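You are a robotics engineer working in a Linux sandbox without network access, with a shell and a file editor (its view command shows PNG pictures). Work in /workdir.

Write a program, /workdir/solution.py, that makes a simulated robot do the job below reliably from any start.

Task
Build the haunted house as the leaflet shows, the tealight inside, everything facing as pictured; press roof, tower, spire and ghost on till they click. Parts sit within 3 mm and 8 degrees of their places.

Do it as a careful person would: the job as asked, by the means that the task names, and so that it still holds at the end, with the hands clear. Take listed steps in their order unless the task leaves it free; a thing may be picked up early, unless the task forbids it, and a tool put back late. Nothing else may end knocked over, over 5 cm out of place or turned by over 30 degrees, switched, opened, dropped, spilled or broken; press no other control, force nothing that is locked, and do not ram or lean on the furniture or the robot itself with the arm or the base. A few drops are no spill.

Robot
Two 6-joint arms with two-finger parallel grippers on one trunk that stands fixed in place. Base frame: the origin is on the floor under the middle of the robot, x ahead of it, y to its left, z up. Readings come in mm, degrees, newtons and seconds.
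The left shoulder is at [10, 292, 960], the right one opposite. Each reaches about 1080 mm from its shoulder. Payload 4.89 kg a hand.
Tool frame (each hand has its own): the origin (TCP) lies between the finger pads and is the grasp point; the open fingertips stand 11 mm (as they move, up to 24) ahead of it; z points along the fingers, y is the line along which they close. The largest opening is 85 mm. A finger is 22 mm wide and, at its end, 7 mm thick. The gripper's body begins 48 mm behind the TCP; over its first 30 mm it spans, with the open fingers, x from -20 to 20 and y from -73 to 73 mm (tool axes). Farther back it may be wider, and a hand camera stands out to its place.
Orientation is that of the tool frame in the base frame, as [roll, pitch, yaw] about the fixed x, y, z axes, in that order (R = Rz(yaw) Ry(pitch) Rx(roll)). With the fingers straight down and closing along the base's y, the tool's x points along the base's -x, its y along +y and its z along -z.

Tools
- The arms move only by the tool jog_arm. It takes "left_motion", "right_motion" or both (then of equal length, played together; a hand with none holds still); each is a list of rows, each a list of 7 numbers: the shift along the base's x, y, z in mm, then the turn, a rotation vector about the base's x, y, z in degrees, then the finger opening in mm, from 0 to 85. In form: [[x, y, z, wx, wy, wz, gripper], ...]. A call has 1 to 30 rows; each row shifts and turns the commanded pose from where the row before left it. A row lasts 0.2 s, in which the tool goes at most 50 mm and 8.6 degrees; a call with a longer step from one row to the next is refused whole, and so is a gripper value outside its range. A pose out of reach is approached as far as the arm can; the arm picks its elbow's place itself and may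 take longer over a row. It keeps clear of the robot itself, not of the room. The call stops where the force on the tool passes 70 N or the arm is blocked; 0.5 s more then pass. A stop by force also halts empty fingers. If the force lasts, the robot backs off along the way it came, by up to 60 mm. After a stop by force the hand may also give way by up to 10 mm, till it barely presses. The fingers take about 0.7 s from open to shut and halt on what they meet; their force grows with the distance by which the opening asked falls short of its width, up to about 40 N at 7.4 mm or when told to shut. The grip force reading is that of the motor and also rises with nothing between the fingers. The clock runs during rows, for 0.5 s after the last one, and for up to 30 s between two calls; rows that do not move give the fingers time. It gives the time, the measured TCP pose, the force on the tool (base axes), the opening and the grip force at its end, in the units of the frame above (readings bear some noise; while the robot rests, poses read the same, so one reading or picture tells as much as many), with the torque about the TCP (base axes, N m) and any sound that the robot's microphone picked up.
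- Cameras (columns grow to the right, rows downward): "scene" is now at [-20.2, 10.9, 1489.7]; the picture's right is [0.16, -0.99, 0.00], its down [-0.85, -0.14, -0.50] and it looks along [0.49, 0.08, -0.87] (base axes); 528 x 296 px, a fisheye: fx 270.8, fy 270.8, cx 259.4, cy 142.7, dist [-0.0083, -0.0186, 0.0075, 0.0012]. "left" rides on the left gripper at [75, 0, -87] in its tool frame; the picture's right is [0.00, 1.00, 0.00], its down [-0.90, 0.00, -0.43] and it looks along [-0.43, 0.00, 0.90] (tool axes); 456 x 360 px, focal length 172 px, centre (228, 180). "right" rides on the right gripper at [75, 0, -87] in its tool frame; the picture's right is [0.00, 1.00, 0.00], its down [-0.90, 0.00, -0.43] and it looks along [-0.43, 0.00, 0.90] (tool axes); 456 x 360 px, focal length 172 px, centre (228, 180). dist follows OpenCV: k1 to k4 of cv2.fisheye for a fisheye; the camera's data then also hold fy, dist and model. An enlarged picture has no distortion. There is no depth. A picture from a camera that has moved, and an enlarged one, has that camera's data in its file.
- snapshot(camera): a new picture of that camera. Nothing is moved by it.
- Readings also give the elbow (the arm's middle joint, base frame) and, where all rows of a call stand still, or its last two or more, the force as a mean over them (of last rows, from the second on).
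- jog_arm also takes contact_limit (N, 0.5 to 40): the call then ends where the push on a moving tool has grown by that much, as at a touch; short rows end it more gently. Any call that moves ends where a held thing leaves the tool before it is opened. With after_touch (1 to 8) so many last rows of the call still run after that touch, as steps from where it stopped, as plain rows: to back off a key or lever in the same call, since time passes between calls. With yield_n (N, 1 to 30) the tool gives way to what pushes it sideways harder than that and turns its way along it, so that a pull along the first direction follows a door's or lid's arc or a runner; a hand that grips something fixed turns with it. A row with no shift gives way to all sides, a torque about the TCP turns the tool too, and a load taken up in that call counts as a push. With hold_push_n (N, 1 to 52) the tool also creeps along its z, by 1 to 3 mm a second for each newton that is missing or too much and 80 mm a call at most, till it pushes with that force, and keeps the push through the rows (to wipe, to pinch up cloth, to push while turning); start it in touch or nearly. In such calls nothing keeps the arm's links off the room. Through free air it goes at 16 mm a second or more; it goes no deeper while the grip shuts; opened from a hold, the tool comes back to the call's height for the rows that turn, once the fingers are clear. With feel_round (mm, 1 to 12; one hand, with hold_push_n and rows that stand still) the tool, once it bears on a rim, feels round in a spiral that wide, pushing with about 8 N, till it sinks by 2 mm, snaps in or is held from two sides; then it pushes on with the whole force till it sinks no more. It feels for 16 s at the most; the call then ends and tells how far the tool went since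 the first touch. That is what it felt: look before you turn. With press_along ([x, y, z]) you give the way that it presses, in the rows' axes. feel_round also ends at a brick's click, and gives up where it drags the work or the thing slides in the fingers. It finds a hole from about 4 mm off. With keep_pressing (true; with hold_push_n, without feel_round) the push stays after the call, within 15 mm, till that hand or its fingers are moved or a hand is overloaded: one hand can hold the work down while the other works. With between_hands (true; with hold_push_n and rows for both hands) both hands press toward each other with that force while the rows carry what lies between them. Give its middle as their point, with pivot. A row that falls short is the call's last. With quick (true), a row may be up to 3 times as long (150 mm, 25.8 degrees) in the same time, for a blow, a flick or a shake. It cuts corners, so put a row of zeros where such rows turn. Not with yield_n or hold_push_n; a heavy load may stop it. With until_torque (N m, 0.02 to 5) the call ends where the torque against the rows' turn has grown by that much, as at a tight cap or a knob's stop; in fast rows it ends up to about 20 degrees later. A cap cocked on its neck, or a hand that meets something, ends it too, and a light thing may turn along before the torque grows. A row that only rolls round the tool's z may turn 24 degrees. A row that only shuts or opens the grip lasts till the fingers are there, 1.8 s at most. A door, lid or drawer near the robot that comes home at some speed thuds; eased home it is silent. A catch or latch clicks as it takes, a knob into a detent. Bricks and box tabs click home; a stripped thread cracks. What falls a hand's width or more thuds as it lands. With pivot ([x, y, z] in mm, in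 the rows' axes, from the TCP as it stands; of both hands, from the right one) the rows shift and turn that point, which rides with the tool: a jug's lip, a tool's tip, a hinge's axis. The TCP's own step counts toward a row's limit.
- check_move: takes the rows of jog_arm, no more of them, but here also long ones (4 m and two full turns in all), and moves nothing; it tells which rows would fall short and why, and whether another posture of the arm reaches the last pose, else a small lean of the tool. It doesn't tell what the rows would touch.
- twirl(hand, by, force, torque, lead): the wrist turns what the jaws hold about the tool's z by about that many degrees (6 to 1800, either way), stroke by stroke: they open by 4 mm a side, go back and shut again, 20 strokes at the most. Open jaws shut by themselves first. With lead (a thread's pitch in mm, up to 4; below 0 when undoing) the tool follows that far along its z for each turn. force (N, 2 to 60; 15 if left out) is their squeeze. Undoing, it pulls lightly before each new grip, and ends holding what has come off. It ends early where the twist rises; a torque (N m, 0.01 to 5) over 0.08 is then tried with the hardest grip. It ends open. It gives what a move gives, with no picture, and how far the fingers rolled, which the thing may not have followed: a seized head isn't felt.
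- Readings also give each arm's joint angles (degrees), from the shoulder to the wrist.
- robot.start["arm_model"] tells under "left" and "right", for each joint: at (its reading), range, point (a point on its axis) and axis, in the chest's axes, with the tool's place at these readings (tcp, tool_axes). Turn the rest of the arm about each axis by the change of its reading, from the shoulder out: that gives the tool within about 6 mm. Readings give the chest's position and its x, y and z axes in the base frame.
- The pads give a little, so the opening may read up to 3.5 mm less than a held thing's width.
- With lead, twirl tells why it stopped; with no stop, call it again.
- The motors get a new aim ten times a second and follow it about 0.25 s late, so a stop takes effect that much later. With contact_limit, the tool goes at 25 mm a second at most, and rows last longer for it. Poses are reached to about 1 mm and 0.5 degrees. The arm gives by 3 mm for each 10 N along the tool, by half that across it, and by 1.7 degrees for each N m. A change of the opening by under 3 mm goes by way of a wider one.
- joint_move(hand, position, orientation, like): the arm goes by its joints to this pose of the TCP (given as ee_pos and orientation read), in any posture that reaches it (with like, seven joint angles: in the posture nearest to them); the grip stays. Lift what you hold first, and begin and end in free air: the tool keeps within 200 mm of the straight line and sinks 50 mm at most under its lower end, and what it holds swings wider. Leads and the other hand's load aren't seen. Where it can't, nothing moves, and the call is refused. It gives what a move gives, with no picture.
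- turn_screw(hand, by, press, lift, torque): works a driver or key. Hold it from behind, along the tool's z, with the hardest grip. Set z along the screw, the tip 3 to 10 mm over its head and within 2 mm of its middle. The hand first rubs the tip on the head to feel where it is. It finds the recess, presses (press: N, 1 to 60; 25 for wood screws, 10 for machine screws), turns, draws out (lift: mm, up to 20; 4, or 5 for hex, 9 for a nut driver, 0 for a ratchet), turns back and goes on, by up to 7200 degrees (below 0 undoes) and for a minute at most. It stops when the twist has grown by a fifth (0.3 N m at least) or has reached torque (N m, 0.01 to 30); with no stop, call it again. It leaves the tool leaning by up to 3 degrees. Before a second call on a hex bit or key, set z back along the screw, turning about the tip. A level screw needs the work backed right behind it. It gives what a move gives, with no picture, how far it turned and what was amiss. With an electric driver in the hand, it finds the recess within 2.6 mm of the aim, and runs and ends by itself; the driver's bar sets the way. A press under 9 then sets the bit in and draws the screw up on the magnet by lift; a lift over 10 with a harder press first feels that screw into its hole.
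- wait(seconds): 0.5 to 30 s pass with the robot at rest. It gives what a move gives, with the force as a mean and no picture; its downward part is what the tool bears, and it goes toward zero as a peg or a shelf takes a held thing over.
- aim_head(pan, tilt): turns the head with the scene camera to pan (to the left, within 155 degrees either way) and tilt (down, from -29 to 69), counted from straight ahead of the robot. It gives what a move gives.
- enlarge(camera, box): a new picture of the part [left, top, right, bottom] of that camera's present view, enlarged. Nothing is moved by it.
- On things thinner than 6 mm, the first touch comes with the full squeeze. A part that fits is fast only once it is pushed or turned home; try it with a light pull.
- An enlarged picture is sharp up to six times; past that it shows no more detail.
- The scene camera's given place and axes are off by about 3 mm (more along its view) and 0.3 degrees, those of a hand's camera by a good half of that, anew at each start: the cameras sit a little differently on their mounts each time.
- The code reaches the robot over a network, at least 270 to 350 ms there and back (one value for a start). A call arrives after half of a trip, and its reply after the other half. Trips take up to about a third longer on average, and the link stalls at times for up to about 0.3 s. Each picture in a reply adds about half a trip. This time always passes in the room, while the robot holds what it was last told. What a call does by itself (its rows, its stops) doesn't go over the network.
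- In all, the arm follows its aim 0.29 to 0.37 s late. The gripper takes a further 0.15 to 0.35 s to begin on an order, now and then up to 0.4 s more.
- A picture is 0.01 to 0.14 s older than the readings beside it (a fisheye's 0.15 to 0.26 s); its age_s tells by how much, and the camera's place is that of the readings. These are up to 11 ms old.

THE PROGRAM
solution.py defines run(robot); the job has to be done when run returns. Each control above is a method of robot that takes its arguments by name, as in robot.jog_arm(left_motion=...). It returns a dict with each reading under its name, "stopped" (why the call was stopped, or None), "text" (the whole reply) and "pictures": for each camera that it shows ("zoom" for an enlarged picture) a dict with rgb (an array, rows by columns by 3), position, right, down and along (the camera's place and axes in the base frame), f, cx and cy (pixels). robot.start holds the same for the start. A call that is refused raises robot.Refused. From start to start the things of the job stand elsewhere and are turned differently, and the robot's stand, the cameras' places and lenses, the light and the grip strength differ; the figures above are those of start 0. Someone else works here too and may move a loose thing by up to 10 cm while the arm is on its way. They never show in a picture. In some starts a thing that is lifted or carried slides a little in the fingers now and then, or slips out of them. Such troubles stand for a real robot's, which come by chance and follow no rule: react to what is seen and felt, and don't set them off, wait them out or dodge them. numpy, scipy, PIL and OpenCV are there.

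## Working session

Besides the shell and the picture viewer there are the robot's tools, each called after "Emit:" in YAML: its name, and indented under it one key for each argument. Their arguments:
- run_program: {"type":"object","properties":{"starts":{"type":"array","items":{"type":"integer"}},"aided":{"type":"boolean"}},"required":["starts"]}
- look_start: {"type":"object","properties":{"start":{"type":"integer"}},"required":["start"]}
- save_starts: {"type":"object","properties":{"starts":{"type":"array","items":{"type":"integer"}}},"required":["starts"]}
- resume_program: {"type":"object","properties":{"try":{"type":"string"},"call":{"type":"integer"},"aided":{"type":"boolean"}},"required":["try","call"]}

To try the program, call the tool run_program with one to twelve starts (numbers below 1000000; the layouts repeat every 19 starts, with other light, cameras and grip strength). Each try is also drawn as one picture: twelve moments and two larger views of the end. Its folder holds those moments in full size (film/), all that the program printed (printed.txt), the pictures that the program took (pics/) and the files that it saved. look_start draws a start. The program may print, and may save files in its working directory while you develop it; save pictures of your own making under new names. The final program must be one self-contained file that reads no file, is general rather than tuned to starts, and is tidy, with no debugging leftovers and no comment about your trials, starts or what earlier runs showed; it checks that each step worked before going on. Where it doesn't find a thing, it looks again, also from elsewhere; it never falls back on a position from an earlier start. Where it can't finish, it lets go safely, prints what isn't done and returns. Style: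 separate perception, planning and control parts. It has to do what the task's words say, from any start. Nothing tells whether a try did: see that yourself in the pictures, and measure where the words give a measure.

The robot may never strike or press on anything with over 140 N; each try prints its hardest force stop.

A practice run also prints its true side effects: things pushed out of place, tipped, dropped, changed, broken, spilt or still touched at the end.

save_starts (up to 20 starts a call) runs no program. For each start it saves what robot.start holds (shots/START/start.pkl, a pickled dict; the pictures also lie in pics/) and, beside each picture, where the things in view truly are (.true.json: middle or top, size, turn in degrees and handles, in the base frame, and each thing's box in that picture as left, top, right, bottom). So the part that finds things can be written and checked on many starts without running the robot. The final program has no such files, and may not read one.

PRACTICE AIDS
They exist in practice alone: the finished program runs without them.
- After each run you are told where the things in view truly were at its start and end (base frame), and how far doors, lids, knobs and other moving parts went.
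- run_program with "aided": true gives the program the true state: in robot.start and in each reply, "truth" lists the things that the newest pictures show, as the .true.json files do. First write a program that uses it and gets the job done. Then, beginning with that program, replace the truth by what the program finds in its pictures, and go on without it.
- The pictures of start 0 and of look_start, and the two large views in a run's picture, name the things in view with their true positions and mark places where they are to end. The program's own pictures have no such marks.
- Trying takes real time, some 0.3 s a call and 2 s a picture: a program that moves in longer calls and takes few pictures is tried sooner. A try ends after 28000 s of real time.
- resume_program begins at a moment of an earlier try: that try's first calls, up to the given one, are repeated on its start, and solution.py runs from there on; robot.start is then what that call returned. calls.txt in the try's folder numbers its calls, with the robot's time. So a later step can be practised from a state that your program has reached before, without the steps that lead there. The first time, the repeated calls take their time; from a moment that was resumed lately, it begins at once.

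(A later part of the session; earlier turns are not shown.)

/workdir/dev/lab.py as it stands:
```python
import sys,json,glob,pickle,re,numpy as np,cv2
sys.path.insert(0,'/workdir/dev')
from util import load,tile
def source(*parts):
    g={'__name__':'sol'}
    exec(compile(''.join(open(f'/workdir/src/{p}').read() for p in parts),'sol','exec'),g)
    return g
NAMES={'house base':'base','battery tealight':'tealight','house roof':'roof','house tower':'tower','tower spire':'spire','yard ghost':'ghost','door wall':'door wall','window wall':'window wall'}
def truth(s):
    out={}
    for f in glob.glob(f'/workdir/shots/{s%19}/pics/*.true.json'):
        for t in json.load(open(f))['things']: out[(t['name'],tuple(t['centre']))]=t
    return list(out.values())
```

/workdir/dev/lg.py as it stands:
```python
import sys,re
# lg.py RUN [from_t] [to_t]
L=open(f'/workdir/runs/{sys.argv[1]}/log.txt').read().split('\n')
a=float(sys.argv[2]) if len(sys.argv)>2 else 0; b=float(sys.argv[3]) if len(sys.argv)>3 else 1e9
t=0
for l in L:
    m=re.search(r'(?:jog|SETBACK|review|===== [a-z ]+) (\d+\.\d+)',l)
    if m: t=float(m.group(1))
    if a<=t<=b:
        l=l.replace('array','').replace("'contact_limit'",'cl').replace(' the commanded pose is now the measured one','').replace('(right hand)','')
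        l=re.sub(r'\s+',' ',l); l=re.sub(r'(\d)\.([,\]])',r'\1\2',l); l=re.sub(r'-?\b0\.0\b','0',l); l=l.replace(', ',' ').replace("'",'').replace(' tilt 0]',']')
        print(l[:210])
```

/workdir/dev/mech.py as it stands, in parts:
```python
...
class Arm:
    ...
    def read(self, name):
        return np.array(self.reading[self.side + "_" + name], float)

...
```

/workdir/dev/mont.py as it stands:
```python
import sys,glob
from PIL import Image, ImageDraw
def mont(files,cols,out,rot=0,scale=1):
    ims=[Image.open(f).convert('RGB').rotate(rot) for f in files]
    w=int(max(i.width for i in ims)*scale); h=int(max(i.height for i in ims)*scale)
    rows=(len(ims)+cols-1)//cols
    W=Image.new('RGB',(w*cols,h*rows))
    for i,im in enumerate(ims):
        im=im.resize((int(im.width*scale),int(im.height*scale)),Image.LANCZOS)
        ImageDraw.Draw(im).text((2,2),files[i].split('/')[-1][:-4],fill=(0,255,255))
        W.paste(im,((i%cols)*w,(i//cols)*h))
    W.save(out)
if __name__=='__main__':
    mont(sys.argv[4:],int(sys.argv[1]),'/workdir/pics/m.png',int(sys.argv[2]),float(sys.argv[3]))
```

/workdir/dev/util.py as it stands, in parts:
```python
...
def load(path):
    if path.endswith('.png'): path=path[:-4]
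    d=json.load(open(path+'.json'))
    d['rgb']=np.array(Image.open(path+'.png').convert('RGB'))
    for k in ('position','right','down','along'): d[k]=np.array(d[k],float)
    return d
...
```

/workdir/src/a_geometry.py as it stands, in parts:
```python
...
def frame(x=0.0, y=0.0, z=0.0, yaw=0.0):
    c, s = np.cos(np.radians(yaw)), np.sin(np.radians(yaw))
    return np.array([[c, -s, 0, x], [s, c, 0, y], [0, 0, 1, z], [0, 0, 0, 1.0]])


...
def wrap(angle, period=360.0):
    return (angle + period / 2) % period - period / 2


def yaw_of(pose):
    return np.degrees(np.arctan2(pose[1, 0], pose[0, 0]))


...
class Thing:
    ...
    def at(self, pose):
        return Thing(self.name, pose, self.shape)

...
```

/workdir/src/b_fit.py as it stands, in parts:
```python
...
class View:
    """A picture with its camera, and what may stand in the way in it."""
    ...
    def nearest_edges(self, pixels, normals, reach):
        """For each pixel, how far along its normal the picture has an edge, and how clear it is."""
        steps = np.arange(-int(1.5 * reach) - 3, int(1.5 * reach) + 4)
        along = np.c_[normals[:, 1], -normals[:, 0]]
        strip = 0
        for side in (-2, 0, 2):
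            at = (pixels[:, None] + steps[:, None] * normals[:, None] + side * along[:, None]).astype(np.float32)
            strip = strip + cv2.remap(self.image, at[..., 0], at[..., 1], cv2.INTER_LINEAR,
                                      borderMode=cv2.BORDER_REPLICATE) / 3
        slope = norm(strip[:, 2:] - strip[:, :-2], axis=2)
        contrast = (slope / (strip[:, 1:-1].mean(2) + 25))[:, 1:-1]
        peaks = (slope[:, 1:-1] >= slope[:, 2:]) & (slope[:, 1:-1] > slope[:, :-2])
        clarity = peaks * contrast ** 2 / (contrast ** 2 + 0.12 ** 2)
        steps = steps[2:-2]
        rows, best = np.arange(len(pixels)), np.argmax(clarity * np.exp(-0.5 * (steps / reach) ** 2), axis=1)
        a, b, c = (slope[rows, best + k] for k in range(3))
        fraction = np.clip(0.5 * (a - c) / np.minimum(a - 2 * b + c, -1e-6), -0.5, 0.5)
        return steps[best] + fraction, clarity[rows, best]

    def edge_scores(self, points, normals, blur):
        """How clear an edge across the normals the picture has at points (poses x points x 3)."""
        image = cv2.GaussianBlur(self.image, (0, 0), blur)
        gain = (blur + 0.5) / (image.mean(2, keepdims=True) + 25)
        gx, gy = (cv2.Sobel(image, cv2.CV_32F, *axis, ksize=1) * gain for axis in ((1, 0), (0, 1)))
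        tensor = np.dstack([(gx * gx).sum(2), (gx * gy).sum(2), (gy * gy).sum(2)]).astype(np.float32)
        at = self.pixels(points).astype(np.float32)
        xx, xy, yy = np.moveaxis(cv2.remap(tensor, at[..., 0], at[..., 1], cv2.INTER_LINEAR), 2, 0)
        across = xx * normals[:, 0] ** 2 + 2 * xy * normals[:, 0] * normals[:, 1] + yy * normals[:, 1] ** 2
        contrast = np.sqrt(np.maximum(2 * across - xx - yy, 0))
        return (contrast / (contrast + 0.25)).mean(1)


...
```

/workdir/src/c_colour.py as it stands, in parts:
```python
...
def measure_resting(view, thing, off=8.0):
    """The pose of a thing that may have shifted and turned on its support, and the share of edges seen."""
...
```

```bash
cd /workdir && python3 dev/lg.py 017_start5 395 790 | grep -v "standing\|lying" | cut -c1-190; echo; python3 dev/lg.py 017_start8 480 780 | grep -v "standing\|lying" | cut -c1-190
```

```text
!!! SETBACK 399.1 stopped in row 13 : the held thing left the tool;
 jog 402.5 {} [727.9 -128.3 905.7 yaw 43.3 tilt 1.6] [-0.7 0.9 0.4] 0 TOUCH [stopped in row 13 : the held thing left the tool;]
 release clicked False [([766.0 -27.0 754.0] 3.0 109)]
== review 410.4 [window wall]
 rest window wall [755.5 -34.0 740.4 yaw 100.3] share 0.55 moved [3.91 -0.24 0] -2.61 ov046 [([766.0 -27.0 754.0] 3.0 109)]
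 fit measure_anywhere [755.6 -34.0 740.4 yaw 100.0] share 0.3 change [0 -0.05 0 0 0 -0.3] ov047
 fit measure_anywhere [768.0 -58.8 767.1 yaw 3.2 tilt 112.0] share 0.69 change [-0.5 -0.25 -0.38 -0.02 0.08 0.88] ov048
 examined window wall [768.3 -21.33 755.4] [768.0 -58.8 767.1 yaw 3.2 tilt 112.0]
===== window wall 458.7
 plan seat window wall 0.1s None
 plan mat window wall 4.2s (tool ([766 -19 766 -10 1 93]) 56 73 to ([525 -47 779 33 -46 34]) tilt 45)
 rest window wall [768.0 -60.0 767.1 yaw 3.0 tilt 112.0] share 0.61 moved [0.12 -1.12 0] -0.22 ov049 [([766.0 -27.0 754.0] 3.0 109)]
 plan seat window wall 0.1s None
 plan mat window wall 3.8s (tool ([766 -20 766 -10 1 93]) 56 73 to ([525 -47 779 33 -46 34]) tilt 45)
 jog 487.6 {cl: 5} [763.8 -22.3 771.0 yaw 93.4 tilt 9.9] [-0.8 1.0 -0.1] 72.9 []
 rest window wall [767.9 -58.3 767.1 yaw 2.8 tilt 112.0] share 0.68 moved [-0.03 1.65 0] -0.14 ov050 [([766.0 -27.0 754.0] 3.0 109)]
 aligned [0.09 0.15 0.15] [-0.1 0.07 0.01]
 fit take_hold [767.9 -58.7 767.1 yaw 3.0 tilt 112.0] share 0.58 change [-0.01 0.14 -0.34 0 -0.13 -0.05] ov051
 route 0.1s [[768.0 -17.0 870.0] [525.0 -47.0 870.0]]
 held window wall share 0.93 slid [0.03 -0.19 0.55 0.06 -1.04 0.21] ov052 [530.4 -44.76 861.6] [([529.0 -45.0 861.0] -56.0 42)]
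 jog 519.9 {cl: 5} [522.9 -48.1 787.1 yaw 33.5 tilt 56.1] [-0.9 0.5 0] 56.4 []
 jog 523.1 {cl: 3} [523.1 -48.0 779.0 yaw 33.6 tilt 56.1] [0.6 0 1.2] 56.4 TOUCH []
 release clicked False [([529.0 -44.0 767.0] -56.0 43)]
 rest window wall [546.6 -51.7 740.4 yaw 32.8] share 0.36 moved [-3.06 -0.05 0] -5.49 ov056 [([535.0 -40.0 742.0] -57.0 90)]
 fit measure_anywhere [546.9 -52.1 740.4 yaw 32.1] share 0.24 change [0.02 -0.49 0 0 0 -0.7] ov057
 fit measure_anywhere [506.2 -59.9 742.8 yaw -56.6 tilt 89.4] share 0.87 change [0.34 0.73 -1.72 1.31 -0.47 -1.38] ov058
 examined window wall [532.0 -42.0 767.46] [506.2 -59.9 742.8 yaw -56.6 tilt 89.4]
===== window wall 551.2
 plan seat window wall 0.2s None
 plan mat window wall 3.0s (tool ([540 -37 765 -17 25 33]) 56 73 to ([514 -54 781 33 -50 33]) tilt 0)
 rest window wall [506.5 -59.7 742.8 yaw -56.6 tilt 89.4] share 0.78 moved [0.27 0.17 0] -0.01 ov059 [([535.0 -40.0 742.0] -57.0 90)]
 plan seat window wall 0.2s None
 plan mat window wall 2.8s (tool ([541 -37 765 -17 25 33]) 56 73 to ([514 -54 781 33 -50 33]) tilt 0)
 jog 578.4 {cl: 5} [538.0 -38.4 766.5 yaw 33.4 tilt 29.8] [0.3 -0.1 -0.1] 73.1 []
 rest window wall [506.6 -59.7 742.8 yaw -56.6 tilt 89.4] share 0.77 moved [0.14 0.03 0] 0.02 ov060 [([535.0 -40.0 742.0] -57.0 90)]
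 aligned [0.09 -0.06 -0.04] [0.25 -0.07 0]
 fit take_hold [506.7 -59.9 742.8 yaw -56.5 tilt 89.4] share 0.71 change [0.23 0 -0.06 0 -0.04 0] ov061
 route 0.1s [[543.0 -36.0 811.0] [514.0 -54.0 811.0]]
 held window wall share 0.73 slid [-0.11 0.01 0.06 0 0.01 0.05] ov062 [529.05 -44.07 805.03] [([530.0 -43.0 804.0] -57.0 1)]
 jog 603.7 {cl: 5} [511.7 -55.1 786.9 yaw 33.1 tilt 59.2] [-0.2 0.2 -0.1] 55.9 []
 jog 606.4 {cl: 3} [510.9 -55.5 781.2 yaw 33.1 tilt 59.3] [0.9 0.1 0.4] 55.9 TOUCH []
 release clicked False [([530.0 -43.0 775.0] -57.0 1)]
===== window wall 613.8
 plan seat window wall 0.3s (tool ([532 -42 815 0 -0 -57]) 5 22 to ([ 846 -228 825 -0 0 -74]) tilt 0)
 rest window wall [528.8 -44.7 740.4 yaw -53.1] share 0.34 moved [-3.2 -2.65 0] 3.7 ov063 [([500.0 -63.0 742.0] -57.0 90)]
!!! SETBACK 621.1 the window wall is not where it was
== review 621.1 [window wall]
 rest window wall [513.7 -72.5 740.4 yaw 31.2] share 0.35 moved [-3.42 1.54 0] -6.83 ov067 [([500.0 -63.0 742.0] -57.0 90)]
 fit measure_anywhere [514.0 -72.4 740.4 yaw 30.6] share 0.34 change [0.36 -0.09 0 0 0 -0.58] ov068
 fit measure_anywhere [529.2 -44.3 743.6 yaw 123.4 tilt 90.3] share 0.89 change [-0.54 -0.11 -2.73 -0.12 0.3 3.49] ov069
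 examined window wall [497.97 -67.38 755.4] [529.2 -44.3 743.6 yaw 123.4 tilt 90.3]
===== window wall 665.9
 plan seat window wall 0.2s None
 plan mat window wall 2.6s (tool ([493 -68 765 21 -32 33]) 56 73 to ([541 -58 784 -47 23 63]) tilt 0)
 rest window wall [528.8 -44.3 743.6 yaw 123.5 tilt 90.3] share 0.83 moved [-0.4 -0.08 0] 0.07 ov070 [([500.0 -63.0 742.0] -57.0 90)]
 plan seat window wall 0.2s None
 plan mat window wall 2.4s (tool ([492 -68 765 21 -32 34]) 56 73 to ([541 -58 784 -47 23 64]) tilt 0)
 jog 693.6 {cl: 5} [491.4 -67.3 766.2 yaw 33.1 tilt 38.0] [0.5 0 -0.1] 73.3 []
 rest window wall [528.9 -45.3 743.6 yaw 123.1 tilt 90.3] share 0.5 moved [-0.02 -0.77 0] -0.39 ov071 [([500.0 -63.0 742.0] -57.0 90)]
 aligned [-0.13 -0.01 0.48] [-0.11 -0.07 -0.16]
 fit take_hold [529.0 -45.0 743.6 yaw 123.9 tilt 90.3] share 0.48 change [0.16 0 -0.2 0 -0.82 0] ov072
 route 0.1s [[493.0 -70.0 811.0] [542.0 -59.0 811.0]]
 held window wall share 1.0 slid [-0.36 -0.69 1.44 -0.13 0.85 -0.52] ov073 [531.37 -77.21 799.54] [([531.0 -77.0 800.0] -27.0 1)]
 jog 718.6 {cl: 5} [540.3 -57.2 791.8 yaw 63.4 tilt 51.2] [0 -0.1 0.2] 55.9 []
 jog 721.2 {cl: 3} [540.2 -56.9 785.5 yaw 63.5 tilt 51.2] [0.7 0.1 0.3] 55.9 TOUCH []
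 release clicked False [([531.0 -76.0 775.0] -27.0 1)]
===== window wall 728.6
 plan seat window wall 0.3s (tool ([532 -77 815 0 -0 -26]) 5 22 to ([ 846 -228 825 -0 0 -74]) tilt 0)
 rest window wall [531.0 -76.7 740.4 yaw 153.6] share 0.94 moved [-1.0 0.32 0] 0.08 ov074 [([531.0 -76.0 775.0] -26.0 0)]
 plan seat window wall 0.2s (tool ([531 -77 815 -0 0 -26]) 5 22 to ([ 846 -228 825 -0 0 -74]) tilt 0)
 jog 744.6 {cl: 5} [530.3 -77.4 817.9 yaw -26.4 tilt 0.1] [0.7 -0.5 0.2] 22.5 []
 rest window wall [531.5 -76.8 740.4 yaw 153.5] share 0.92 moved [0.46 -0.08 0] -0.08 ov075 [([531.0 -76.0 775.0] -26.0 0)]
 aligned [-0.1 0.02 0.01] [-0.04 -0.09 0.03]
 fit take_hold [531.3 -77.0 740.4 yaw 153.7] share 0.92 change [0.01 0.26 0 0 0 0.2] ov076
 route 0.2s [[532.0 -77.0 900.0] [846.0 -229.0 913.0]]
 held window wall share 1.0 slid [0.01 -0.09 1.08 0.05 -0.21 -0.03] ov077 [845.91 -229.1 873.74] [([846.0 -228.0 874.0] -74.0 0)]
 rest base [788.1 -234.7 740.4 yaw -163.6] share 0.96 moved [-0.07 -0.08 0] 0.07 ov078 [([788.0 -234.0 780.0] -164.0 0)]
 jog 768.0 {cl: 5} [845.6 -227.4 899.8 yaw -73.8 tilt 0.1] [0.1 0.2 -0.6] 4.5 []
 aligned [-0.06 -0.05 -0.15] [-0.09 0.23 -0.02]
 jog 776.3 {cl: 5} [844.7 -228.3 828.0 yaw -73.8 tilt 0.5] [-0.3 0.6 -0.7] 4.5 []
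 jog 778.6 {cl: 5} [845.0 -227.7 825.1 yaw -73.8 tilt 0.4] [0.1 0.3 0.5] 4.5 TOUCH []
 release clicked False [([845.0 -226.0 785.0] -74.0 0)]
 rest base [787.3 -233.8 740.4 yaw -163.7] share 0.95 moved [-0.85 0.81 0] -0.08 ov079 [([787.0 -233.0 780.0] -164.0 0)]
 fit is_there [812.9 -236.2 750.2 yaw -163.7 tilt 0.2] share 0.91 change [0.08 -0.53 -0.19 0.07 -0.22 0] ov080
 fit is_there [780.7 -246.1 750.4 yaw -73.6 tilt 0.5] share 0.92 change [-0.07 -0.7 -0.04 -0.48 -0.06 0.08] ov081
 fit is_there [822.6 -269.1 750.5 yaw 16.2 tilt 0.9] share 1.0 change [-0.01 -0.76 0.09 -0.9 0.08 -0.13] ov082
 fit is_there [845.0 -227.2 750.2 yaw 106.3 tilt 0.1] share 1.0 change [0.21 -0.25 -0.16 0.08 0.01 -0.01] ov083
===== door wall 786.5
 plan seat door wall 0.3s (tool ([637 -88 818 0 0 90]) 5 22 to ([ 804 -205 825 -0 0 16]) tilt 0)
 rest door wall [638.5 -89.0 743.4 yaw -90.0] share 0.96 moved [1.36 -0.88 0] -0.25 ov084 [([638.0 -88.0 778.0] -90.0 0)]
 plan seat door wall 0.3s (tool ([638 -89 818 0 -0 90]) 5 22 to ([ 804 -205 825 -0 0 16]) tilt 0)

!!! SETBACK 483.3 stopped in row 9 : the held thing left the tool;
 jog 485.8 {} [577.7 -317.5 867.0 yaw -21.6 tilt 8.2] [0.9 0.7 -0.6] 0 TOUCH [heard: thud stopped in row 9 : the held thing left the tool;]
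 release clicked False [([620.0 -299.0 748.0] -122.0 86)]
== review 493.6 [door wall]
 rest door wall [617.5 -300.4 740.3 yaw 86.1] share 0.29 moved [2.33 -2.3 0] -2.11 ov054 [([620.0 -299.0 748.0] -122.0 86)]
 fit measure_anywhere [617.3 -298.9 740.3 yaw 82.1] share 0.22 change [1.44 0.28 0 0 0 -3.95] ov055
 fit measure_anywhere [590.1 -280.3 744.1 yaw -122.3 tilt 84.3] share 0.89 change [0.07 1.75 -0.76 1.29 0.29 0.17] ov056
 examined door wall [634.09 -303.95 755.31] [590.1 -280.3 744.1 yaw -122.3 tilt 84.3]
===== door wall 539.1
 plan seat door wall 0.2s None
 plan mat door wall 4.6s (tool ([ 623 -298 769 6 20 147]) 56 65 to ([ 476 -440 780 -51 39 53]) tilt 0)
 rest door wall [589.9 -280.1 744.1 yaw -122.5 tilt 84.3] share 0.82 moved [-0.33 0.11 0] -0.22 ov057 [([620.0 -299.0 748.0] -122.0 86)]
 plan seat door wall 0.2s None
 plan mat door wall 4.5s (tool ([ 622 -298 769 6 20 147]) 56 65 to ([ 476 -440 780 -51 39 53]) tilt 0)
 jog 566.4 {cl: 5} [622.2 -297.3 772.7 yaw 145.4 tilt 20.5] [-0.5 0.3 -0.1] 65.2 []
 rest door wall [590.2 -280.2 744.1 yaw -122.6 tilt 84.3] share 0.7 moved [0.26 -0.23 0] -0.13 ov058 [([620.0 -299.0 748.0] -122.0 86)]
 aligned [0.08 0.36 -0.49] [0.15 0.15 0.25]
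 fit take_hold [590.1 -280.0 744.1 yaw -122.9 tilt 84.3] share 0.71 change [-0.14 -0.04 -0.24 -0.02 0.24 -0.02] ov059
 route 0.1s [[622.0 -299.0 874.0] [476.0 -439.0 874.0]]
 held door wall share 0.86 slid [-0.38 0 0.06 -0.18 -0.48 -0.08] ov060 [463.02 -455.6 871.17] [([463.0 -456.0 872.0] 142.0 2)]
 jog 598.1 {cl: 5} [475.8 -440.0 788.3 yaw 52.2 tilt 65.3] [0 0.4 -0.7] 55.9 []
 jog 601.3 {cl: 3} [476.6 -439.3 778.8 yaw 52.1 tilt 65.4] [-0.4 -0.5 0.6] 55.9 TOUCH []
 release clicked False [([463.0 -457.0 775.0] 142.0 1)]
===== door wall 609.6
 plan seat door wall 0.3s (tool ([ 463 -457 815 0 -0 -37]) 5 22 to ([ 658 -377 825 0 -0 -2]) tilt 0)
 rest door wall [465.9 -457.8 740.3 yaw 142.7] share 0.35 moved [2.95 -0.79 0] 0.06 ov061 [([488.0 -428.0 744.0] 143.0 90)]
!!! SETBACK 618.3 the door wall is not where it was
== review 618.3 [door wall]
 rest door wall [484.3 -426.1 740.3 yaw 52.8] share 0.36 moved [-0.83 -0.14 0] -6.66 ov065 [([488.0 -428.0 744.0] 143.0 90)]
 fit measure_anywhere [484.2 -426.0 740.3 yaw 52.9] share 0.21 change [-0.01 0.06 0 0 0 0.1] ov066
 fit measure_anywhere [466.4 -455.6 743.2 yaw -37.3 tilt 88.5] share 0.93 change [0.49 0.71 -0.39 -0.58 -0.45 -0.65] ov067
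 examined door wall [494.92 -417.49 755.31] [466.4 -455.6 743.2 yaw -37.3 tilt 88.5]
===== door wall 668.4
 plan seat door wall 0.1s None
 plan mat door wall 3.8s (tool ([ 491 -424 762 -0 -0 53]) 56 73 to ([ 456 -452 783 -26 -35 -37]) tilt 45)
 rest door wall [466.6 -455.5 743.2 yaw -36.9 tilt 88.5] share 0.58 moved [0.05 0.23 0] 0.47 ov068 [([488.0 -428.0 744.0] 143.0 90)]
 plan seat door wall 0.1s None
 plan mat door wall 3.6s (tool ([ 491 -423 766 -24 18 -127]) 56 65 to ([ 476 -440 782 -47 35 53]) tilt 0)
 jog 712.8 {cl: 5} [491.4 -425.5 769.1 yaw -127.3 tilt 29.9] [0.8 0.3 -0.1] 65.3 []
 rest door wall [466.7 -456.1 743.2 yaw -36.8 tilt 88.5] share 0.64 moved [0.04 -0.49 0] 0.06 ov069 [([488.0 -428.0 744.0] 143.0 90)]
 aligned [-0.11 0.49 -0.69] [0.01 0.18 -0.15]
 fit take_hold [465.8 -455.8 743.2 yaw -37.9 tilt 88.5] share 0.56 change [-0.85 -0.01 -0.35 0 1.09 -0.03] ov070
 route 0.2s [[492.0 -421.0 831.0] [476.0 -439.0 831.0]]
 held door wall share 0.84 slid [-0.06 0.06 -0.32 -0.15 -0.36 -0.06] ov071 [463.25 -459.14 825.6] [([463.0 -460.0 826.0] -37.0 1)]
 jog 743.8 {cl: 5} [475.6 -443.5 788.7 yaw 54.4 tilt 59.3] [0.9 0.2 -0.3] 56.1 []
 jog 746.6 {cl: 3} [476.3 -443.0 781.2 yaw 54.3 tilt 59.3] [0 -0.1 0.1] 56.1 TOUCH []
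 release clicked False [([463.0 -461.0 775.0] -38.0 1)]
===== door wall 754.3
 plan seat door wall 0.3s (tool ([ 463 -457 815 0 -0 -37]) 5 22 to ([ 658 -377 825 0 -0 -2]) tilt 0)
 rest door wall [462.7 -460.0 740.3 yaw 142.3] share 0.88 moved [-0.33 -3.0 0] -0.78 ov072 [([463.0 -460.0 775.0] -38.0 0)]
 plan seat door wall 0.3s (tool ([ 463 -460 815 -0 0 -38]) 5 22 to ([ 658 -377 825 0 -0 -2]) tilt 0)
 jog 770.5 {cl: 5} [462.2 -459.3 816.3 yaw -37.7 tilt 0.3] [0.7 -0.2 -0.4] 21.6 []
 rest door wall [463.1 -460.0 740.3 yaw 142.3] share 0.94 moved [0.42 0.01 0] -0.06 ov073 [([463.0 -460.0 775.0] -38.0 0)]
 aligned [0.07 0.01 0.32] [0.24 -0.18 0.05]
 fit take_hold [463.1 -459.6 740.3 yaw 142.3] share 0.91 change [0.24 -0.36 0 0 0 -0.03] ov074
 route 0.2s [[463.0 -460.0 901.0] [658.0 -377.0 913.0]]
 held door wall share 0.93 slid [0.08 0.15 0.05 0.14 -0.05 -0.12] ov075 [657.49 -376.43 872.88] [([658.0 -377.0 872.0] -2.0 0)]
 rest base [633.2 -399.1 740.3 yaw 177.9] share 0.95 moved [-0.04 0.05 0] -0.02 ov076 [([633.0 -400.0 780.0] 178.0 0)]
```

```bash
cd /workdir && python3 dev/lg.py 017_start2 0 60 | head -12; for s in 4 5 6 8; do python3 dev/lg.py 017_start$s 0 60 | grep -E "standing (window|base)"; done; cat dev/t5.py; grep -n " 60[0-9]\.[0-9] s" runs/017_start5/calls.txt; grep -n " 60[0-3]\.[0-9] s" runs/017_start8/calls.txt; python3 dev/mont.py 3 180 1 $(ls runs/017_start2/pics/*_zoom.png | head -6 | tail -4) runs/017_start6/ov075* runs/017_start6/ov083*
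```

```text
 standing base 0.86 [772.3 -284.8 740.0 yaw -3.6] 4.7s
 standing window wall 0.4 [921.3 -136.6 743.0 yaw 90.0] 6.4s
 standing roof 0.92 [758.3 -512.1 740.0 yaw 20.7] 1.4s
 standing spire 0.84 [623.1 -137.8 740.0 yaw 0] 0.4s
 standing tower 0.76 [959.6 -385.9 740.0 yaw 37.8] 0.2s
 standing tealight 0.68 [955.7 -184.6 740.0 yaw 0] 0.3s
 standing ghost 0.73 [914.2 -575.1 740.0 yaw 21.7] 0.4s
 rest base [771.8 -285.4 740.0 yaw -3.8] share 0.95 moved [-0.58 -0.53 0] -0.2 ov001 [([770.0 -286.0 780.0] -4.0 0)]
 fit calibrate [770.0 -285.9 740.2 yaw -3.8] share 0.94 change [-1.68 -0.61 0.2 0 0 0] ov002
calibrated [-0.21 -1.24 -0.37 0.15 -0.07 -0.01] mat [772.0 -300.0] 740.2 leaflet [1029.0 -300.1 740.0 yaw 2.0] clutter 2
 standing base 0.88 [735.2 -322.2 740.0 yaw 91.4] 4.0s
 standing window wall 0.56 [687.1 -188.6 743.0 yaw -89.5] 4.8s
 standing base 0.85 [788.1 -235.1 740.0 yaw -163.4] 4.1s
 standing window wall 0.54 [637.1 -88.2 743.0 yaw -89.7] 7.3s
 standing base 0.89 [767.8 -261.1 740.0 yaw -143.7] 5.0s
 standing window wall 0.62 [740.7 -88.6 743.0 yaw -89.6] 6.2s
 standing base 0.7 [634.4 -401.9 740.0 yaw 177.7] 3.3s
 standing window wall 0.54 [537.4 -189.5 743.0 yaw -90.5] 5.9s
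from lab import *
globals().update({k:v for k,v in source('a_geometry.py','b_fit.py','c_colour.py').items() if k!='__name__'})
def calib(run):
    L=open(f'/workdir/runs/{run}/log.txt').read()
    m=re.search(r'fit calibrate \[(\S+) (\S+) (\S+) yaw (\S+) .*\ncalibrated (\[.*?\])',L)
    return frame(*map(float,m.groups()[:4])), twist(np.array(eval(m.group(5))))
def pics(run): return sorted(glob.glob(f'/workdir/runs/{run}/pics/*_zoom.png'))
if __name__=='__main__':
  rows=[]
  for run in ['015_start0','016_start2','016_start3','016_start5','016_start6']:
    B,C=calib(run)
    for f in pics(run)[5:10]:
        v=View(load(f),C); e=apply(inv(B),v.eye)
        for ax,sg in itertools.product((0,1),(1,-1)):
            half=(78,62)[ax]; along=np.linspace(-45,45,60)
            # profile across the edge, on the plane z=10
            offs=np.arange(-4,10,0.1)
            P=np.zeros((len(offs),len(along),3)); P[...,ax]=sg*(half+offs[:,None]); P[...,1-ax]=along; P[...,2]=10
            W=apply(B,P.reshape(-1,3)); px=v.pixels(W).reshape(len(offs),-1,2).astype(np.float32)
            vis=~KINDS['base'].shape.hides(e,P[45]+[0,0,0.5],0.5)&v.shows(px[45])
            if vis.sum()<20: continue
            prof=np.median(cv2.remap(v.image,px[...,0],px[...,1],cv2.INTER_LINEAR)[:,vis],axis=1)
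            sl=norm(np.gradient(prof,axis=0),axis=1)/(prof.mean(1)+25)*10
            pk=[(round(offs[i],1),round(sl[i],2)) for i in range(1,len(sl)-1) if sl[i]>sl[i-1] and sl[i]>=sl[i+1] and sl[i]>0.05]
            t=(sg*e[ax]-half)/(e[2]-10)
            rows.append((round(t,2),ax,round(10*t/(1+10/(e[2]-10)),1),[(float(a),round(float(b),2)) for a,b in sorted(pk,key=lambda p:-p[1])[:3]]))
  for r in sorted(rows)[::2]: print(*r)
236:236 601.0 s jog_arm
237:237 603.7 s jog_arm
238:238 606.4 s jog_arm
239:239 608.0 s jog_arm
240:240 609.2 s jog_arm
239:239 601.3 s jog_arm
240:240 603.6 s jog_arm
```

View /workdir/pics/m.png

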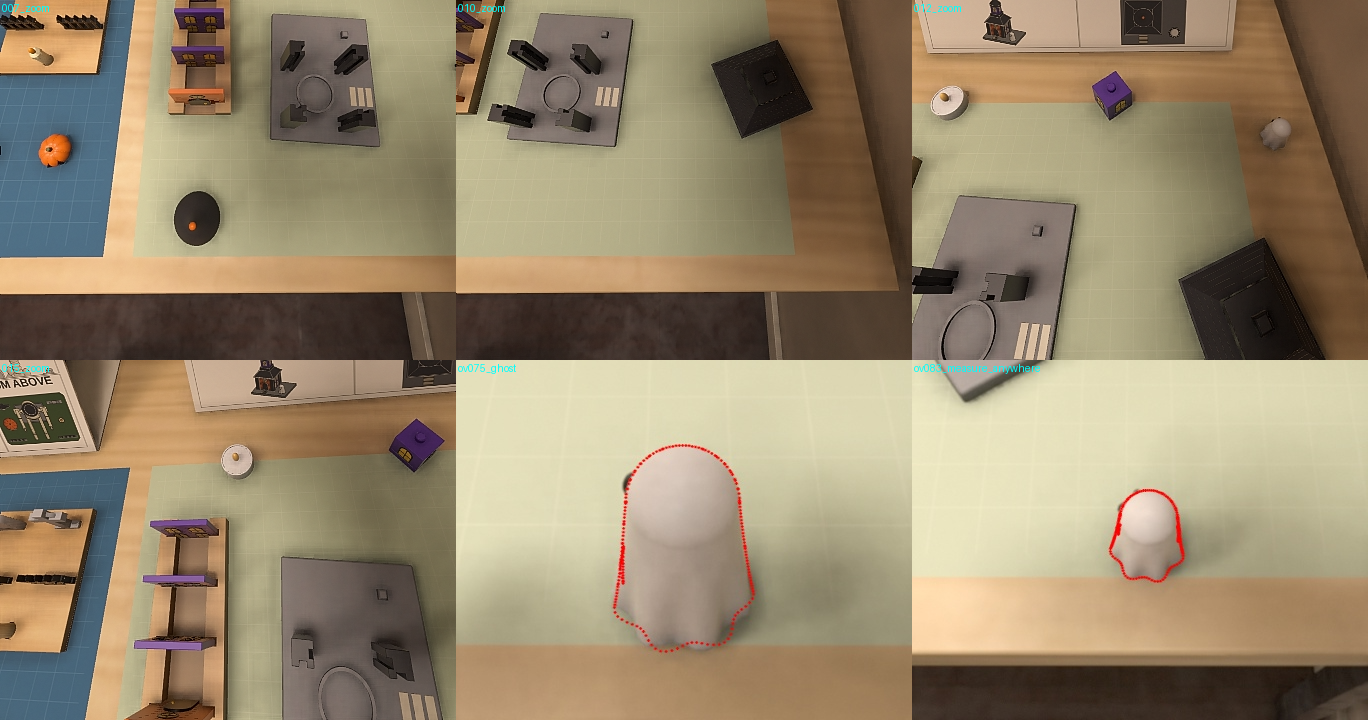

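```bash
cd /workdir && cat dev/cases.py dev/t6.py; for s in 2 4 5 6 8; do echo "--- $s"; python3 dev/lg.py 017_start$s | sed -n '/===== ghost/,$p' | grep -E "rest ghost|face|take_hold|held|jog|is_there|plan" | cut -c1-170; done | head -90
```

```text
from t5 import *
def matcher(run):
    P=pics(run); small=np.array([cv2.resize((255*(cv2.imread(f)/255.)**0.7),(38,30),interpolation=cv2.INTER_AREA) for f in P])
    def m(ov):
        im=cv2.resize(cv2.imread(glob.glob(f'/workdir/runs/{run}/{ov}_*')[0]).astype(float),(38,30),interpolation=cv2.INTER_AREA)
        return P[np.median(np.abs(small-im).reshape(len(P),-1),axis=1).argmin()]
    return m
if __name__=='__main__':
  out=[]
  for run in ['015_start0','016_start1','016_start2','016_start3','016_start5','016_start6']:
    m=matcher(run); B,C=calib(run)
    for l in open(f'/workdir/runs/{run}/log.txt'):
        r=re.match(r'  rest (.*?) \[(\S+) (\S+) (\S+) yaw (\S+) tilt 0.0\] share (\S+) .* (ov\d+) (.*)',l)
        if r and eval(r.group(8)):
            c,yaw,tilt=eval(r.group(8))[0]; p=list(map(float,r.groups()[1:5]))
            if norm(np.array(c[:2])-p[:2])<3 and tilt==0 and abs(c[2]-{'ghost':761}.get(r.group(1),c[2]))<1: out.append((run,r.group(1),m(r.group(7)),C,p,(c,yaw),float(r.group(6))))
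  pickle.dump(out,open('/tmp/cases.pkl','wb')); print(len(out))
from t5 import *
import collections
cases=pickle.load(open('/tmp/cases.pkl','rb'))
def fingers(v):
    return [Thing('fingers',v.given@inv(CAMERA_MOUNT),finger_shape(85))]
rng=np.random.default_rng(0)
for k in (1,2,3,4):
  R=collections.defaultdict(list)
  for run,name,f,C,p,(c,yaw),share in cases:
    if name not in ('ghost','tealight','door wall'): continue
    v=View(load(f),C)
    lum=v.image.mean(2,keepdims=True); v.image=lum+k*cv2.GaussianBlur(v.image-lum,(0,0),0.01 if k==1 else 0.8)
    true=frame(c[0],c[1],p[2],yaw); th=Thing(name,true@frame(*rng.uniform(-2,2,2),0,rng.uniform(-20,20)*(name=='ghost')))
    pose,s=measure_resting(v,th,8 if name=='ghost' else 4)
    _,s0=measure_resting(v,th.at(th.pose@frame(0,30)),8)
    R[name].append((s,norm(pose[:2,3]-c[:2]),abs(wrap(yaw_of(pose)-yaw,360/7))*(name=='ghost'),s0))
  for n,r in R.items():
    r=np.array(r); print(k,n,len(r),'share',np.percentile(r[:,0],[0,10,50]).round(2),'err',np.percentile(r[:,1],[50,90,100]).round(2),'yaw',np.percentile(r[:,2],[50,90,100]).round(1),'absent',np.percentile(r[:,3],[50,90,100]).round(2))
--- 2
 rest ghost [912.7 -575.9 740.2 yaw 6.5] share 0.88 moved [-1.54 -0.81 0] -15.27 ov089 [([912.0 -576.0 761.0] 109.0 0)]
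 face [0 0 0 0 0 0 0]
 rest ghost [911.9 -576.9 740.2 yaw 5.4] share 0.81 moved [-0.78 -0.99 0] -1.07 ov090 [([912.0 -576.0 761.0] 109.0 0)]
 face [0 0 5.99 4.94 0 0 0]
 rest ghost [911.4 -575.8 740.2 yaw 4.2] share 0.89 moved [-0.44 1.11 0] -1.19 ov091 [([912.0 -576.0 761.0] 109.0 0)]
 face [0 2.21 14.83 4.84 0 0 0]
 plan seat ghost 8.1s None
 plan mat ghost 13.2s (tool ([ 909 -568 772 -29 -9 -73]) 25 42 to ([ 624 -438 772 -7 -29 -13]) tilt 0)
 rest ghost [912.0 -576.9 740.2 yaw 107.9] share 0.89 moved [0.56 -1.12 0] 0.86 ov092 [([912.0 -576.0 761.0] 109.0 0)]
 plan seat ghost 9.4s None
 plan mat ghost 15.4s (tool ([ 910 -569 772 -29 -9 -72]) 25 42 to ([ 624 -438 772 -6 -29 -12]) tilt 0)
 jog 784.2 {cl: 5} [910.7 -570.9 774.6 yaw -72.5 tilt 30.1] [-0.3 0.4 -0.1] 42.3 []
 rest ghost [912.1 -577.3 740.2 yaw 108.0] share 0.81 moved [0.08 -0.36 0] 0.09 ov093 [([912.0 -576.0 761.0] 109.0 0)]
 fit take_hold [912.2 -577.4 740.2 yaw 108.4] share 0.87 change [-0.12 -0.11 0 0 0 0.4] ov094
 held ghost share 0.9 slid [0.25 -0.02 0.07 0.02 0.02 -0.12] ov095 [633.68 -442.67 786.99] [([632.0 -442.0 787.0] 167.0 0)]
 jog 807.9 {cl: 5} [625.0 -440.4 778.4 yaw -13.3 tilt 30.0] [-0.3 0.1 0.5] 26.0 []
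 jog 810.8 {cl: 3} [625.1 -440.7 771.6 yaw -13.3 tilt 30.0] [-0.1 0.5 -0.1] 26.0 TOUCH []
 rest ghost [632.7 -442.2 740.2 yaw 168.7] share 0.69 moved [0.65 -2.17 0] 0.84 ov096 [([632.0 -442.0 761.0] 167.0 0)]
 face [2.05 1.9 0 0 0 0 0]
 rest ghost [632.3 -442.7 740.2 yaw 167.2] share 0.72 moved [-0.39 -0.49 0] -1.54 ov097 [([632.0 -442.0 761.0] 167.0 0)]
 face [18.93 5.57 0 0 0 0 3.14]
 plan seat ghost 11.2s (tool ([ 632 -443 774 -0 0 -33]) 25 42 to ([ 818 -320 784 0 0 156]) tilt 0)
 rest ghost [632.2 -442.3 740.2 yaw 158.8] share 0.66 moved [-0.07 0.36 0] -8.41 ov098 [([632.0 -442.0 761.0] 167.0 0)]
 plan seat ghost 10.9s (tool ([ 632 -442 774 -0 0 -41]) 25 42 to ([ 818 -320 784 0 0 156]) tilt 0)
 jog 861.4 {cl: 5} [633.1 -445.1 777.6 yaw -41.3 tilt 0.4] [0.6 1.0 1.4] 42.0 []
 rest ghost [632.4 -442.4 740.2 yaw 166.3] share 0.77 moved [0.23 -0.11 0] 7.5 ov099 [([632.0 -442.0 761.0] 167.0 0)]
 fit take_hold [632.7 -442.6 740.2 yaw 166.4] share 0.89 change [-0.27 0.12 0 0 0 0.07] ov100
 held ghost share 0.9 slid [0.13 0.03 -0.03 0.05 0.28 -0.05] ov101 [820.34 -322.62 866.75] [([821.0 -324.0 867.0] -4.0 1)]
 jog 893.5 {cl: 5} [820.5 -323.0 811.9 yaw 147.8 tilt 0.4] [0.3 0.2 0.4] 25.0 []
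 held ghost share 0.92 slid [0.05 -0.05 -0.03 0.08 0.1 -0.08] ov103 [820.3 -322.26 797.67] [([821.0 -324.0 798.0] -4.0 1)]
 jog 898.9 {cl: 5} [820.0 -324.0 797.9 yaw 147.8 tilt 0.4] [0 -0.1 0.5] 25.0 []
 jog 909.4 {cl: 5} [818.1 -320.6 784.5 yaw 148.3 tilt 0.5] [0.2 0.5 0.8] 25.0 TOUCH [heard: snap]
 fit is_there [818.0 -320.5 750.2 yaw -3.7 tilt 0.1] share 0.93 change [-0.17 -0.13 -0.01 0.09 0.08 0.38] ov106
--- 4
 rest ghost [931.2 -333.9 740.7 yaw 30.8] share 0.51 moved [0.73 0.35 0] 2.84 ov075 [([931.0 -334.0 761.0] 0 0)]
 face [0 0 0 0 0 0 0]
 rest ghost [931.0 -334.5 740.7 yaw 50.4] share 0.91 moved [-0.21 -0.55 0] 19.67 ov076 [([931.0 -334.0 761.0] 0 0)]
 face [0 0 0 0 0 0 0]
 rest ghost [930.8 -333.3 740.7 yaw 51.6] share 0.86 moved [-0.15 1.19 0] 1.14 ov077 [([931.0 -334.0 761.0] 0 0)]
 face [4.05 0 0 0 0 4.66 20.78]
 plan seat ghost 3.6s (tool ([ 938 -332 778 -0 -0 10]) 25 42 to ([ 765 -261 788 0 -0 102]) tilt 0)
 rest ghost [931.1 -333.8 740.7 yaw 1.1] share 0.85 moved [0.29 -0.49 0] 0.94 ov078 [([931.0 -334.0 761.0] 0 0)]
 plan seat ghost 3.2s (tool ([ 938 -332 778 -0 -0 11]) 25 42 to ([ 765 -261 788 0 -0 102]) tilt 0)
 jog 626.6 {cl: 5} [938.0 -331.5 781.1 yaw 11.1 tilt 0.3] [-0.2 0.4 0.5] 42.1 []
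 rest ghost [931.3 -333.6 740.7 yaw 0.9] share 0.83 moved [0.21 0.13 0] -0.17 ov079 [([931.0 -334.0 761.0] 0 0)]
 fit take_hold [931.7 -334.4 740.7 yaw 0.9] share 0.83 change [0.39 -0.72 0 0 0 0.02] ov080
 held ghost share 0.87 slid [0.07 0.05 0.07 0.03 -0.07 0.02] ov081 [765.58 -267.91 867.5] [([767.0 -268.0 867.0] 91.0 0)]
 jog 654.0 {cl: 5} [763.7 -259.5 814.0 yaw 101.8 tilt 0.4] [-0.3 0.4 0.6] 24.5 []
 held ghost share 0.87 slid [0.07 -0.07 0 0.08 0.03 0.01] ov083 [765.02 -266.73 797.33] [([766.0 -267.0 797.0] 91.0 0)]
 jog 659.6 {cl: 5} [764.2 -259.7 800.1 yaw 101.8 tilt 0.4] [-0.2 0.7 0.3] 24.5 []
 jog 670.2 {cl: 5} [764.7 -259.9 787.7 yaw 101.8 tilt 0.1] [-0.7 -0.5 1.8] 24.5 TOUCH [heard: snap]
 fit is_there [765.9 -267.3 751.1 yaw 91.0 tilt 0.1] share 0.84 change [0.13 0.33 0.33 0.06 -0.03 -0.37] ov086
--- 5
 rest ghost [684.6 -497.0 740.4 yaw 4.9] share 0.89 moved [0.57 0.2 0] -19.88 ov125 [([684.0 -497.0 761.0] 4.0 0)]
 face [0 0 0 0 0 0 1.13]
 rest ghost [684.3 -497.9 740.4 yaw 4.1] share 0.96 moved [-0.29 -0.89 0] -0.8 ov126 [([684.0 -497.0 761.0] 4.0 0)]
 face [0 0 0 0 0 0 0]
 rest ghost [683.5 -497.2 740.4 yaw 3.1] share 0.91 moved [-0.81 0.75 0] -1.0 ov127 [([684.0 -497.0 761.0] 4.0 0)]
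 face [1.19 1.38 0 0 0 0 0]
 rest ghost [684.2 -496.8 740.4 yaw 2.6] share 0.88 moved [0.73 0.32 0] -0.51 ov128 [([684.0 -497.0 761.0] 4.0 0)]
 face [0.83 0.3 0 0 0 0 0.3]
 rest ghost [684.7 -497.9 740.4 yaw 4.4] share 0.9 moved [0.53 -1.1 0] 1.78 ov129 [([684.0 -497.0 761.0] 4.0 0)]
 face [0 0 0 0 0 0 0]
 rest ghost [683.4 -498.1 740.4 yaw 3.5] share 0.81 moved [-1.3 -0.18 0] -0.88 ov130 [([684.0 -497.0 761.0] 4.0 0)]
 face [0 0 0 0 0 0 0]
 plan mat ghost 8.6s (tool ([ 683 -493 774 -20 -1 -86]) 25 42 to ([ 632 -390 774 -9 -18 -26]) tilt 0)
 rest ghost [684.4 -497.9 740.4 yaw 4.2] share 1.0 moved [0.96 0.22 0] 0.65 ov131 [([684.0 -497.0 761.0] 4.0 0)]
 plan mat ghost 8.5s (tool ([ 684 -492 774 -20 -1 -86]) 25 42 to ([ 632 -390 774 -9 -18 -26]) tilt 0)
 jog 1177.7 {cl: 5} [684.4 -495.4 777.0 yaw -85.9 tilt 19.9] [-0.7 -0.2 -0.5] 42.0 []
 rest ghost [684.4 -498.5 740.4 yaw 4.4] share 0.97 moved [0.06 -0.63 0] 0.17 ov132 [([684.0 -497.0 761.0] 4.0 0)]
 fit take_hold [684.7 -498.4 740.4 yaw 4.6] share 0.89 change [0.26 0.1 0 0 0 0.22] ov133
 held ghost share 0.87 slid [0.13 0 -0.03 0.06 0.06 -0.16] ov134 [638.33 -394.1 957.68] [([638.0 -393.0 958.0] 64.0 1)]
 jog 1212.1 {cl: 5} [632.2 -391.4 853.8 yaw -26.4 tilt 20.2] [-0.5 0.1 -0.6] 25.5 []
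 jog 1217.4 {cl: 5} [634.0 -391.9 779.6 yaw -26.4 tilt 20.2] [0.3 0.2 0.4] 25.5 []
 jog 1220.0 {cl: 3} [632.9 -391.7 774.1 yaw -26.4 tilt 20.2] [-0.3 0.6 -0.3] 25.5 TOUCH []
 rest ghost [636.9 -394.1 740.4 yaw 64.1] share 0.92 moved [-0.07 -2.15 0] -0.12 ov135 [([637.0 -394.0 761.0] 64.0 0)]
 face [0 0 0 0 0 0 0]
 rest ghost [636.4 -394.7 740.4 yaw 63.8] share 0.84 moved [-0.53 -0.52 0] -0.26 ov136 [([637.0 -394.0 761.0] 64.0 0)]
 face [1.68 1.91 0 0 0 0 0]
 rest ghost [636.6 -393.7 740.4 yaw 58.5] share 0.58 moved [0.23 0.91 0] -5.3 ov137 [([637.0 -394.0 761.0] 64.0 0)]
 face [19.8 8.27 0 0 0 0 2.35]
 plan seat ghost 4.4s (tool ([ 637 -394 775 -0 -0 -121]) 25 42 to ([ 728 -220 785 -0 0 16]) tilt 0)
 rest ghost [636.2 -394.4 740.4 yaw 60.3] share 0.82 moved [-0.48 -0.65 0] 1.83 ov138 [([637.0 -394.0 761.0] 64.0 0)]
 plan seat ghost 4.3s (tool ([ 636 -394 775 -0 -0 -120]) 25 42 to ([ 728 -220 785 -0 0 16]) tilt 0)
 jog 1276.0 {cl: 5} [636.7 -396.8 777.9 yaw -119.9 tilt 0.3] [0.1 0.2 0.8] 41.9 []
 rest ghost [636.0 -394.6 740.4 yaw 60.9] share 0.74 moved [-0.11 -0.18 0] 0.61 ov139 [([637.0 -394.0 761.0] 64.0 0)]
 fit take_hold [636.2 -395.1 740.4 yaw 61.0] share 0.76 change [-0.4 -0.45 0 0 0 0.03] ov140
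 held ghost share 0.73 slid [-0.12 0.01 -0.14 0.03 0.09 -0.03] ov141 [728.65 -222.85 847.51] [([728.0 -222.0 847.0] -161.0 1)]
 jog 1304.4 {cl: 5} [729.4 -220.5 809.1 yaw 15.8 tilt 0.3] [0.7 0.9 0.1] 25.0 []
```

```bash
cd /workdir/dev && sed -i "s/for run in \['015_start0','016_start1','016_start2','016_start3','016_start5','016_start6'\]:/for run in [r.split('\/')[-1] for r in sorted(glob.glob('\/workdir\/runs\/01[5-9]_*')+glob.glob('\/workdir\/runs\/0[2-9]*')) if 'calibrated' in open(r+'\/log.txt').read()]:/" cases.py && python3 cases.py && cat > t6.py <<'EOF'
from t5 import *
import collections,lab
cases=pickle.load(open('/tmp/cases.pkl','rb'))
src=''.join(open(f'/workdir/src/{p}').read() for p in ('a_geometry.py','b_fit.py','c_colour.py'))
for k in (0.12,0.08,0.05,0.035):
  g={}; exec(src.replace('0.12 ** 2',f'{k} ** 2').replace('contrast + 0.25',f'contrast + {2*k}'),g); globals().update({a:b for a,b in g.items() if a[0]!='_'})
  rng=np.random.default_rng(0)
  R=collections.defaultdict(list)
  for run,name,f,C,p,(c,yaw),share in cases:
    if name not in ('ghost','tealight','door wall','spire','tower','roof'): continue
    v=View(load(f),C)
    true=frame(c[0],c[1],p[2],yaw); th=Thing(name,true@frame(*rng.uniform(-2,2,2),0,rng.uniform(-20,20)*(name=='ghost')))
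    pose,s=measure_resting(v,th,8 if name=='ghost' else 4)
    _,s0=measure_resting(v,th.at(th.pose@frame(0,th.radius*1.2)),8)
    R[name].append((s,norm(pose[:2,3]-c[:2]),abs(wrap(yaw_of(pose)-yaw,360/7 if name=='ghost' else th.kind.spin))*(th.kind.spin>15),s0))
  for n,r in R.items():
    r=np.array(r); print(k,n,len(r),'share',np.percentile(r[:,0],[0,10,50]).round(2),'err',np.percentile(r[:,1],[50,90,100]).round(2),'yaw',np.percentile(r[:,2],[50,90,97,100]).round(1),'absent',np.percentile(r[:,3],[50,90,100]).round(2))
EOF
python3 t6.py
```

```text
504
0.12 tealight 26 share [0.63 0.72 0.82] err [0.59 0.87 1.36] yaw [0. 0. 0. 0.] absent [0.12 0.18 0.25]
0.12 door wall 25 share [0.69 0.76 0.82] err [0.78 1.18 2.57] yaw [0.1 0.3 0.3 0.3] absent [0.19 0.25 0.27]
0.12 roof 28 share [0.69 0.77 0.89] err [0.53 1.04 1.57] yaw [0.3 0.4 0.5 0.6] absent [0.38 0.64 0.82]
0.12 tower 25 share [0.82 0.9  0.96] err [0.87 1.09 1.25] yaw [0.3 0.4 0.5 0.5] absent [0.27 0.4  0.47]
0.12 spire 22 share [0.73 0.79 0.81] err [0.64 1.16 1.22] yaw [0. 0. 0. 0.] absent [0.1  0.19 0.2 ]
0.12 ghost 127 share [0.4  0.64 0.86] err [0.93 1.52 1.96] yaw [ 0.8  6.3 12.3 20.8] absent [0.1  0.21 0.36]
0.08 tealight 26 share [0.66 0.74 0.85] err [0.59 0.87 1.36] yaw [0. 0. 0. 0.] absent [0.17 0.24 0.31]
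0.08 door wall 25 share [0.7  0.79 0.84] err [0.73 1.18 2.59] yaw [0.1 0.3 0.3 0.3] absent [0.22 0.29 0.3 ]
0.08 roof 28 share [0.74 0.83 0.91] err [0.46 1.1  1.55] yaw [0.3 0.4 0.5 0.6] absent [0.41 0.7  0.82]
0.08 tower 25 share [0.84 0.9  0.96] err [0.87 1.09 1.27] yaw [0.3 0.5 0.5 0.5] absent [0.32 0.4  0.44]
0.08 spire 22 share [0.76 0.82 0.85] err [0.64 1.16 1.22] yaw [0. 0. 0. 0.] absent [0.12 0.21 0.24]
0.08 ghost 127 share [0.43 0.69 0.88] err [0.93 1.53 2.09] yaw [ 0.8  6.  11.6 18. ] absent [0.13 0.24 0.37]
0.05 tealight 26 share [0.66 0.75 0.85] err [0.59 0.87 1.36] yaw [0. 0. 0. 0.] absent [0.23 0.29 0.36]
0.05 door wall 25 share [0.75 0.8  0.86] err [0.73 1.18 2.6 ] yaw [0.1 0.3 0.3 0.3] absent [0.24 0.31 0.34]
0.05 roof 28 share [0.79 0.84 0.91] err [0.46 1.11 1.54] yaw [0.3 0.4 0.5 0.6] absent [0.45 0.72 0.86]
0.05 tower 25 share [0.85 0.91 0.96] err [0.88 1.09 1.35] yaw [0.3 0.5 0.5 0.5] absent [0.33 0.45 0.53]
0.05 spire 22 share [0.78 0.83 0.87] err [0.65 1.15 1.21] yaw [0. 0. 0. 0.] absent [0.16 0.31 0.38]
0.05 ghost 127 share [0.54 0.72 0.9 ] err [0.94 1.53 2.23] yaw [ 0.8  6.5 11.3 12.5] absent [0.18 0.3  0.44]
0.035 tealight 26 share [0.67 0.75 0.85] err [0.59 0.87 1.36] yaw [0. 0. 0. 0.] absent [0.26 0.36 0.43]
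0.035 door wall 25 share [0.74 0.8  0.86] err [0.73 1.18 2.59] yaw [0.1 0.3 0.3 0.3] absent [0.29 0.36 0.38]
0.035 roof 28 share [0.79 0.85 0.92] err [0.46 1.14 1.54] yaw [0.3 0.4 0.5 0.6] absent [0.48 0.72 0.88]
0.035 tower 25 share [0.85 0.92 0.96] err [0.88 1.1  1.37] yaw [0.3 0.5 0.5 0.5] absent [0.43 0.5  0.54]
0.035 spire 22 share [0.79 0.85 0.88] err [0.65 1.15 1.21] yaw [0. 0. 0. 0.] absent [0.29 0.37 0.41]
0.035 ghost 127 share [0.55 0.72 0.9 ] err [0.94 1.53 2.09] yaw [ 0.8  6.6 10.  14.5] absent [0.23 0.37 0.51]
```

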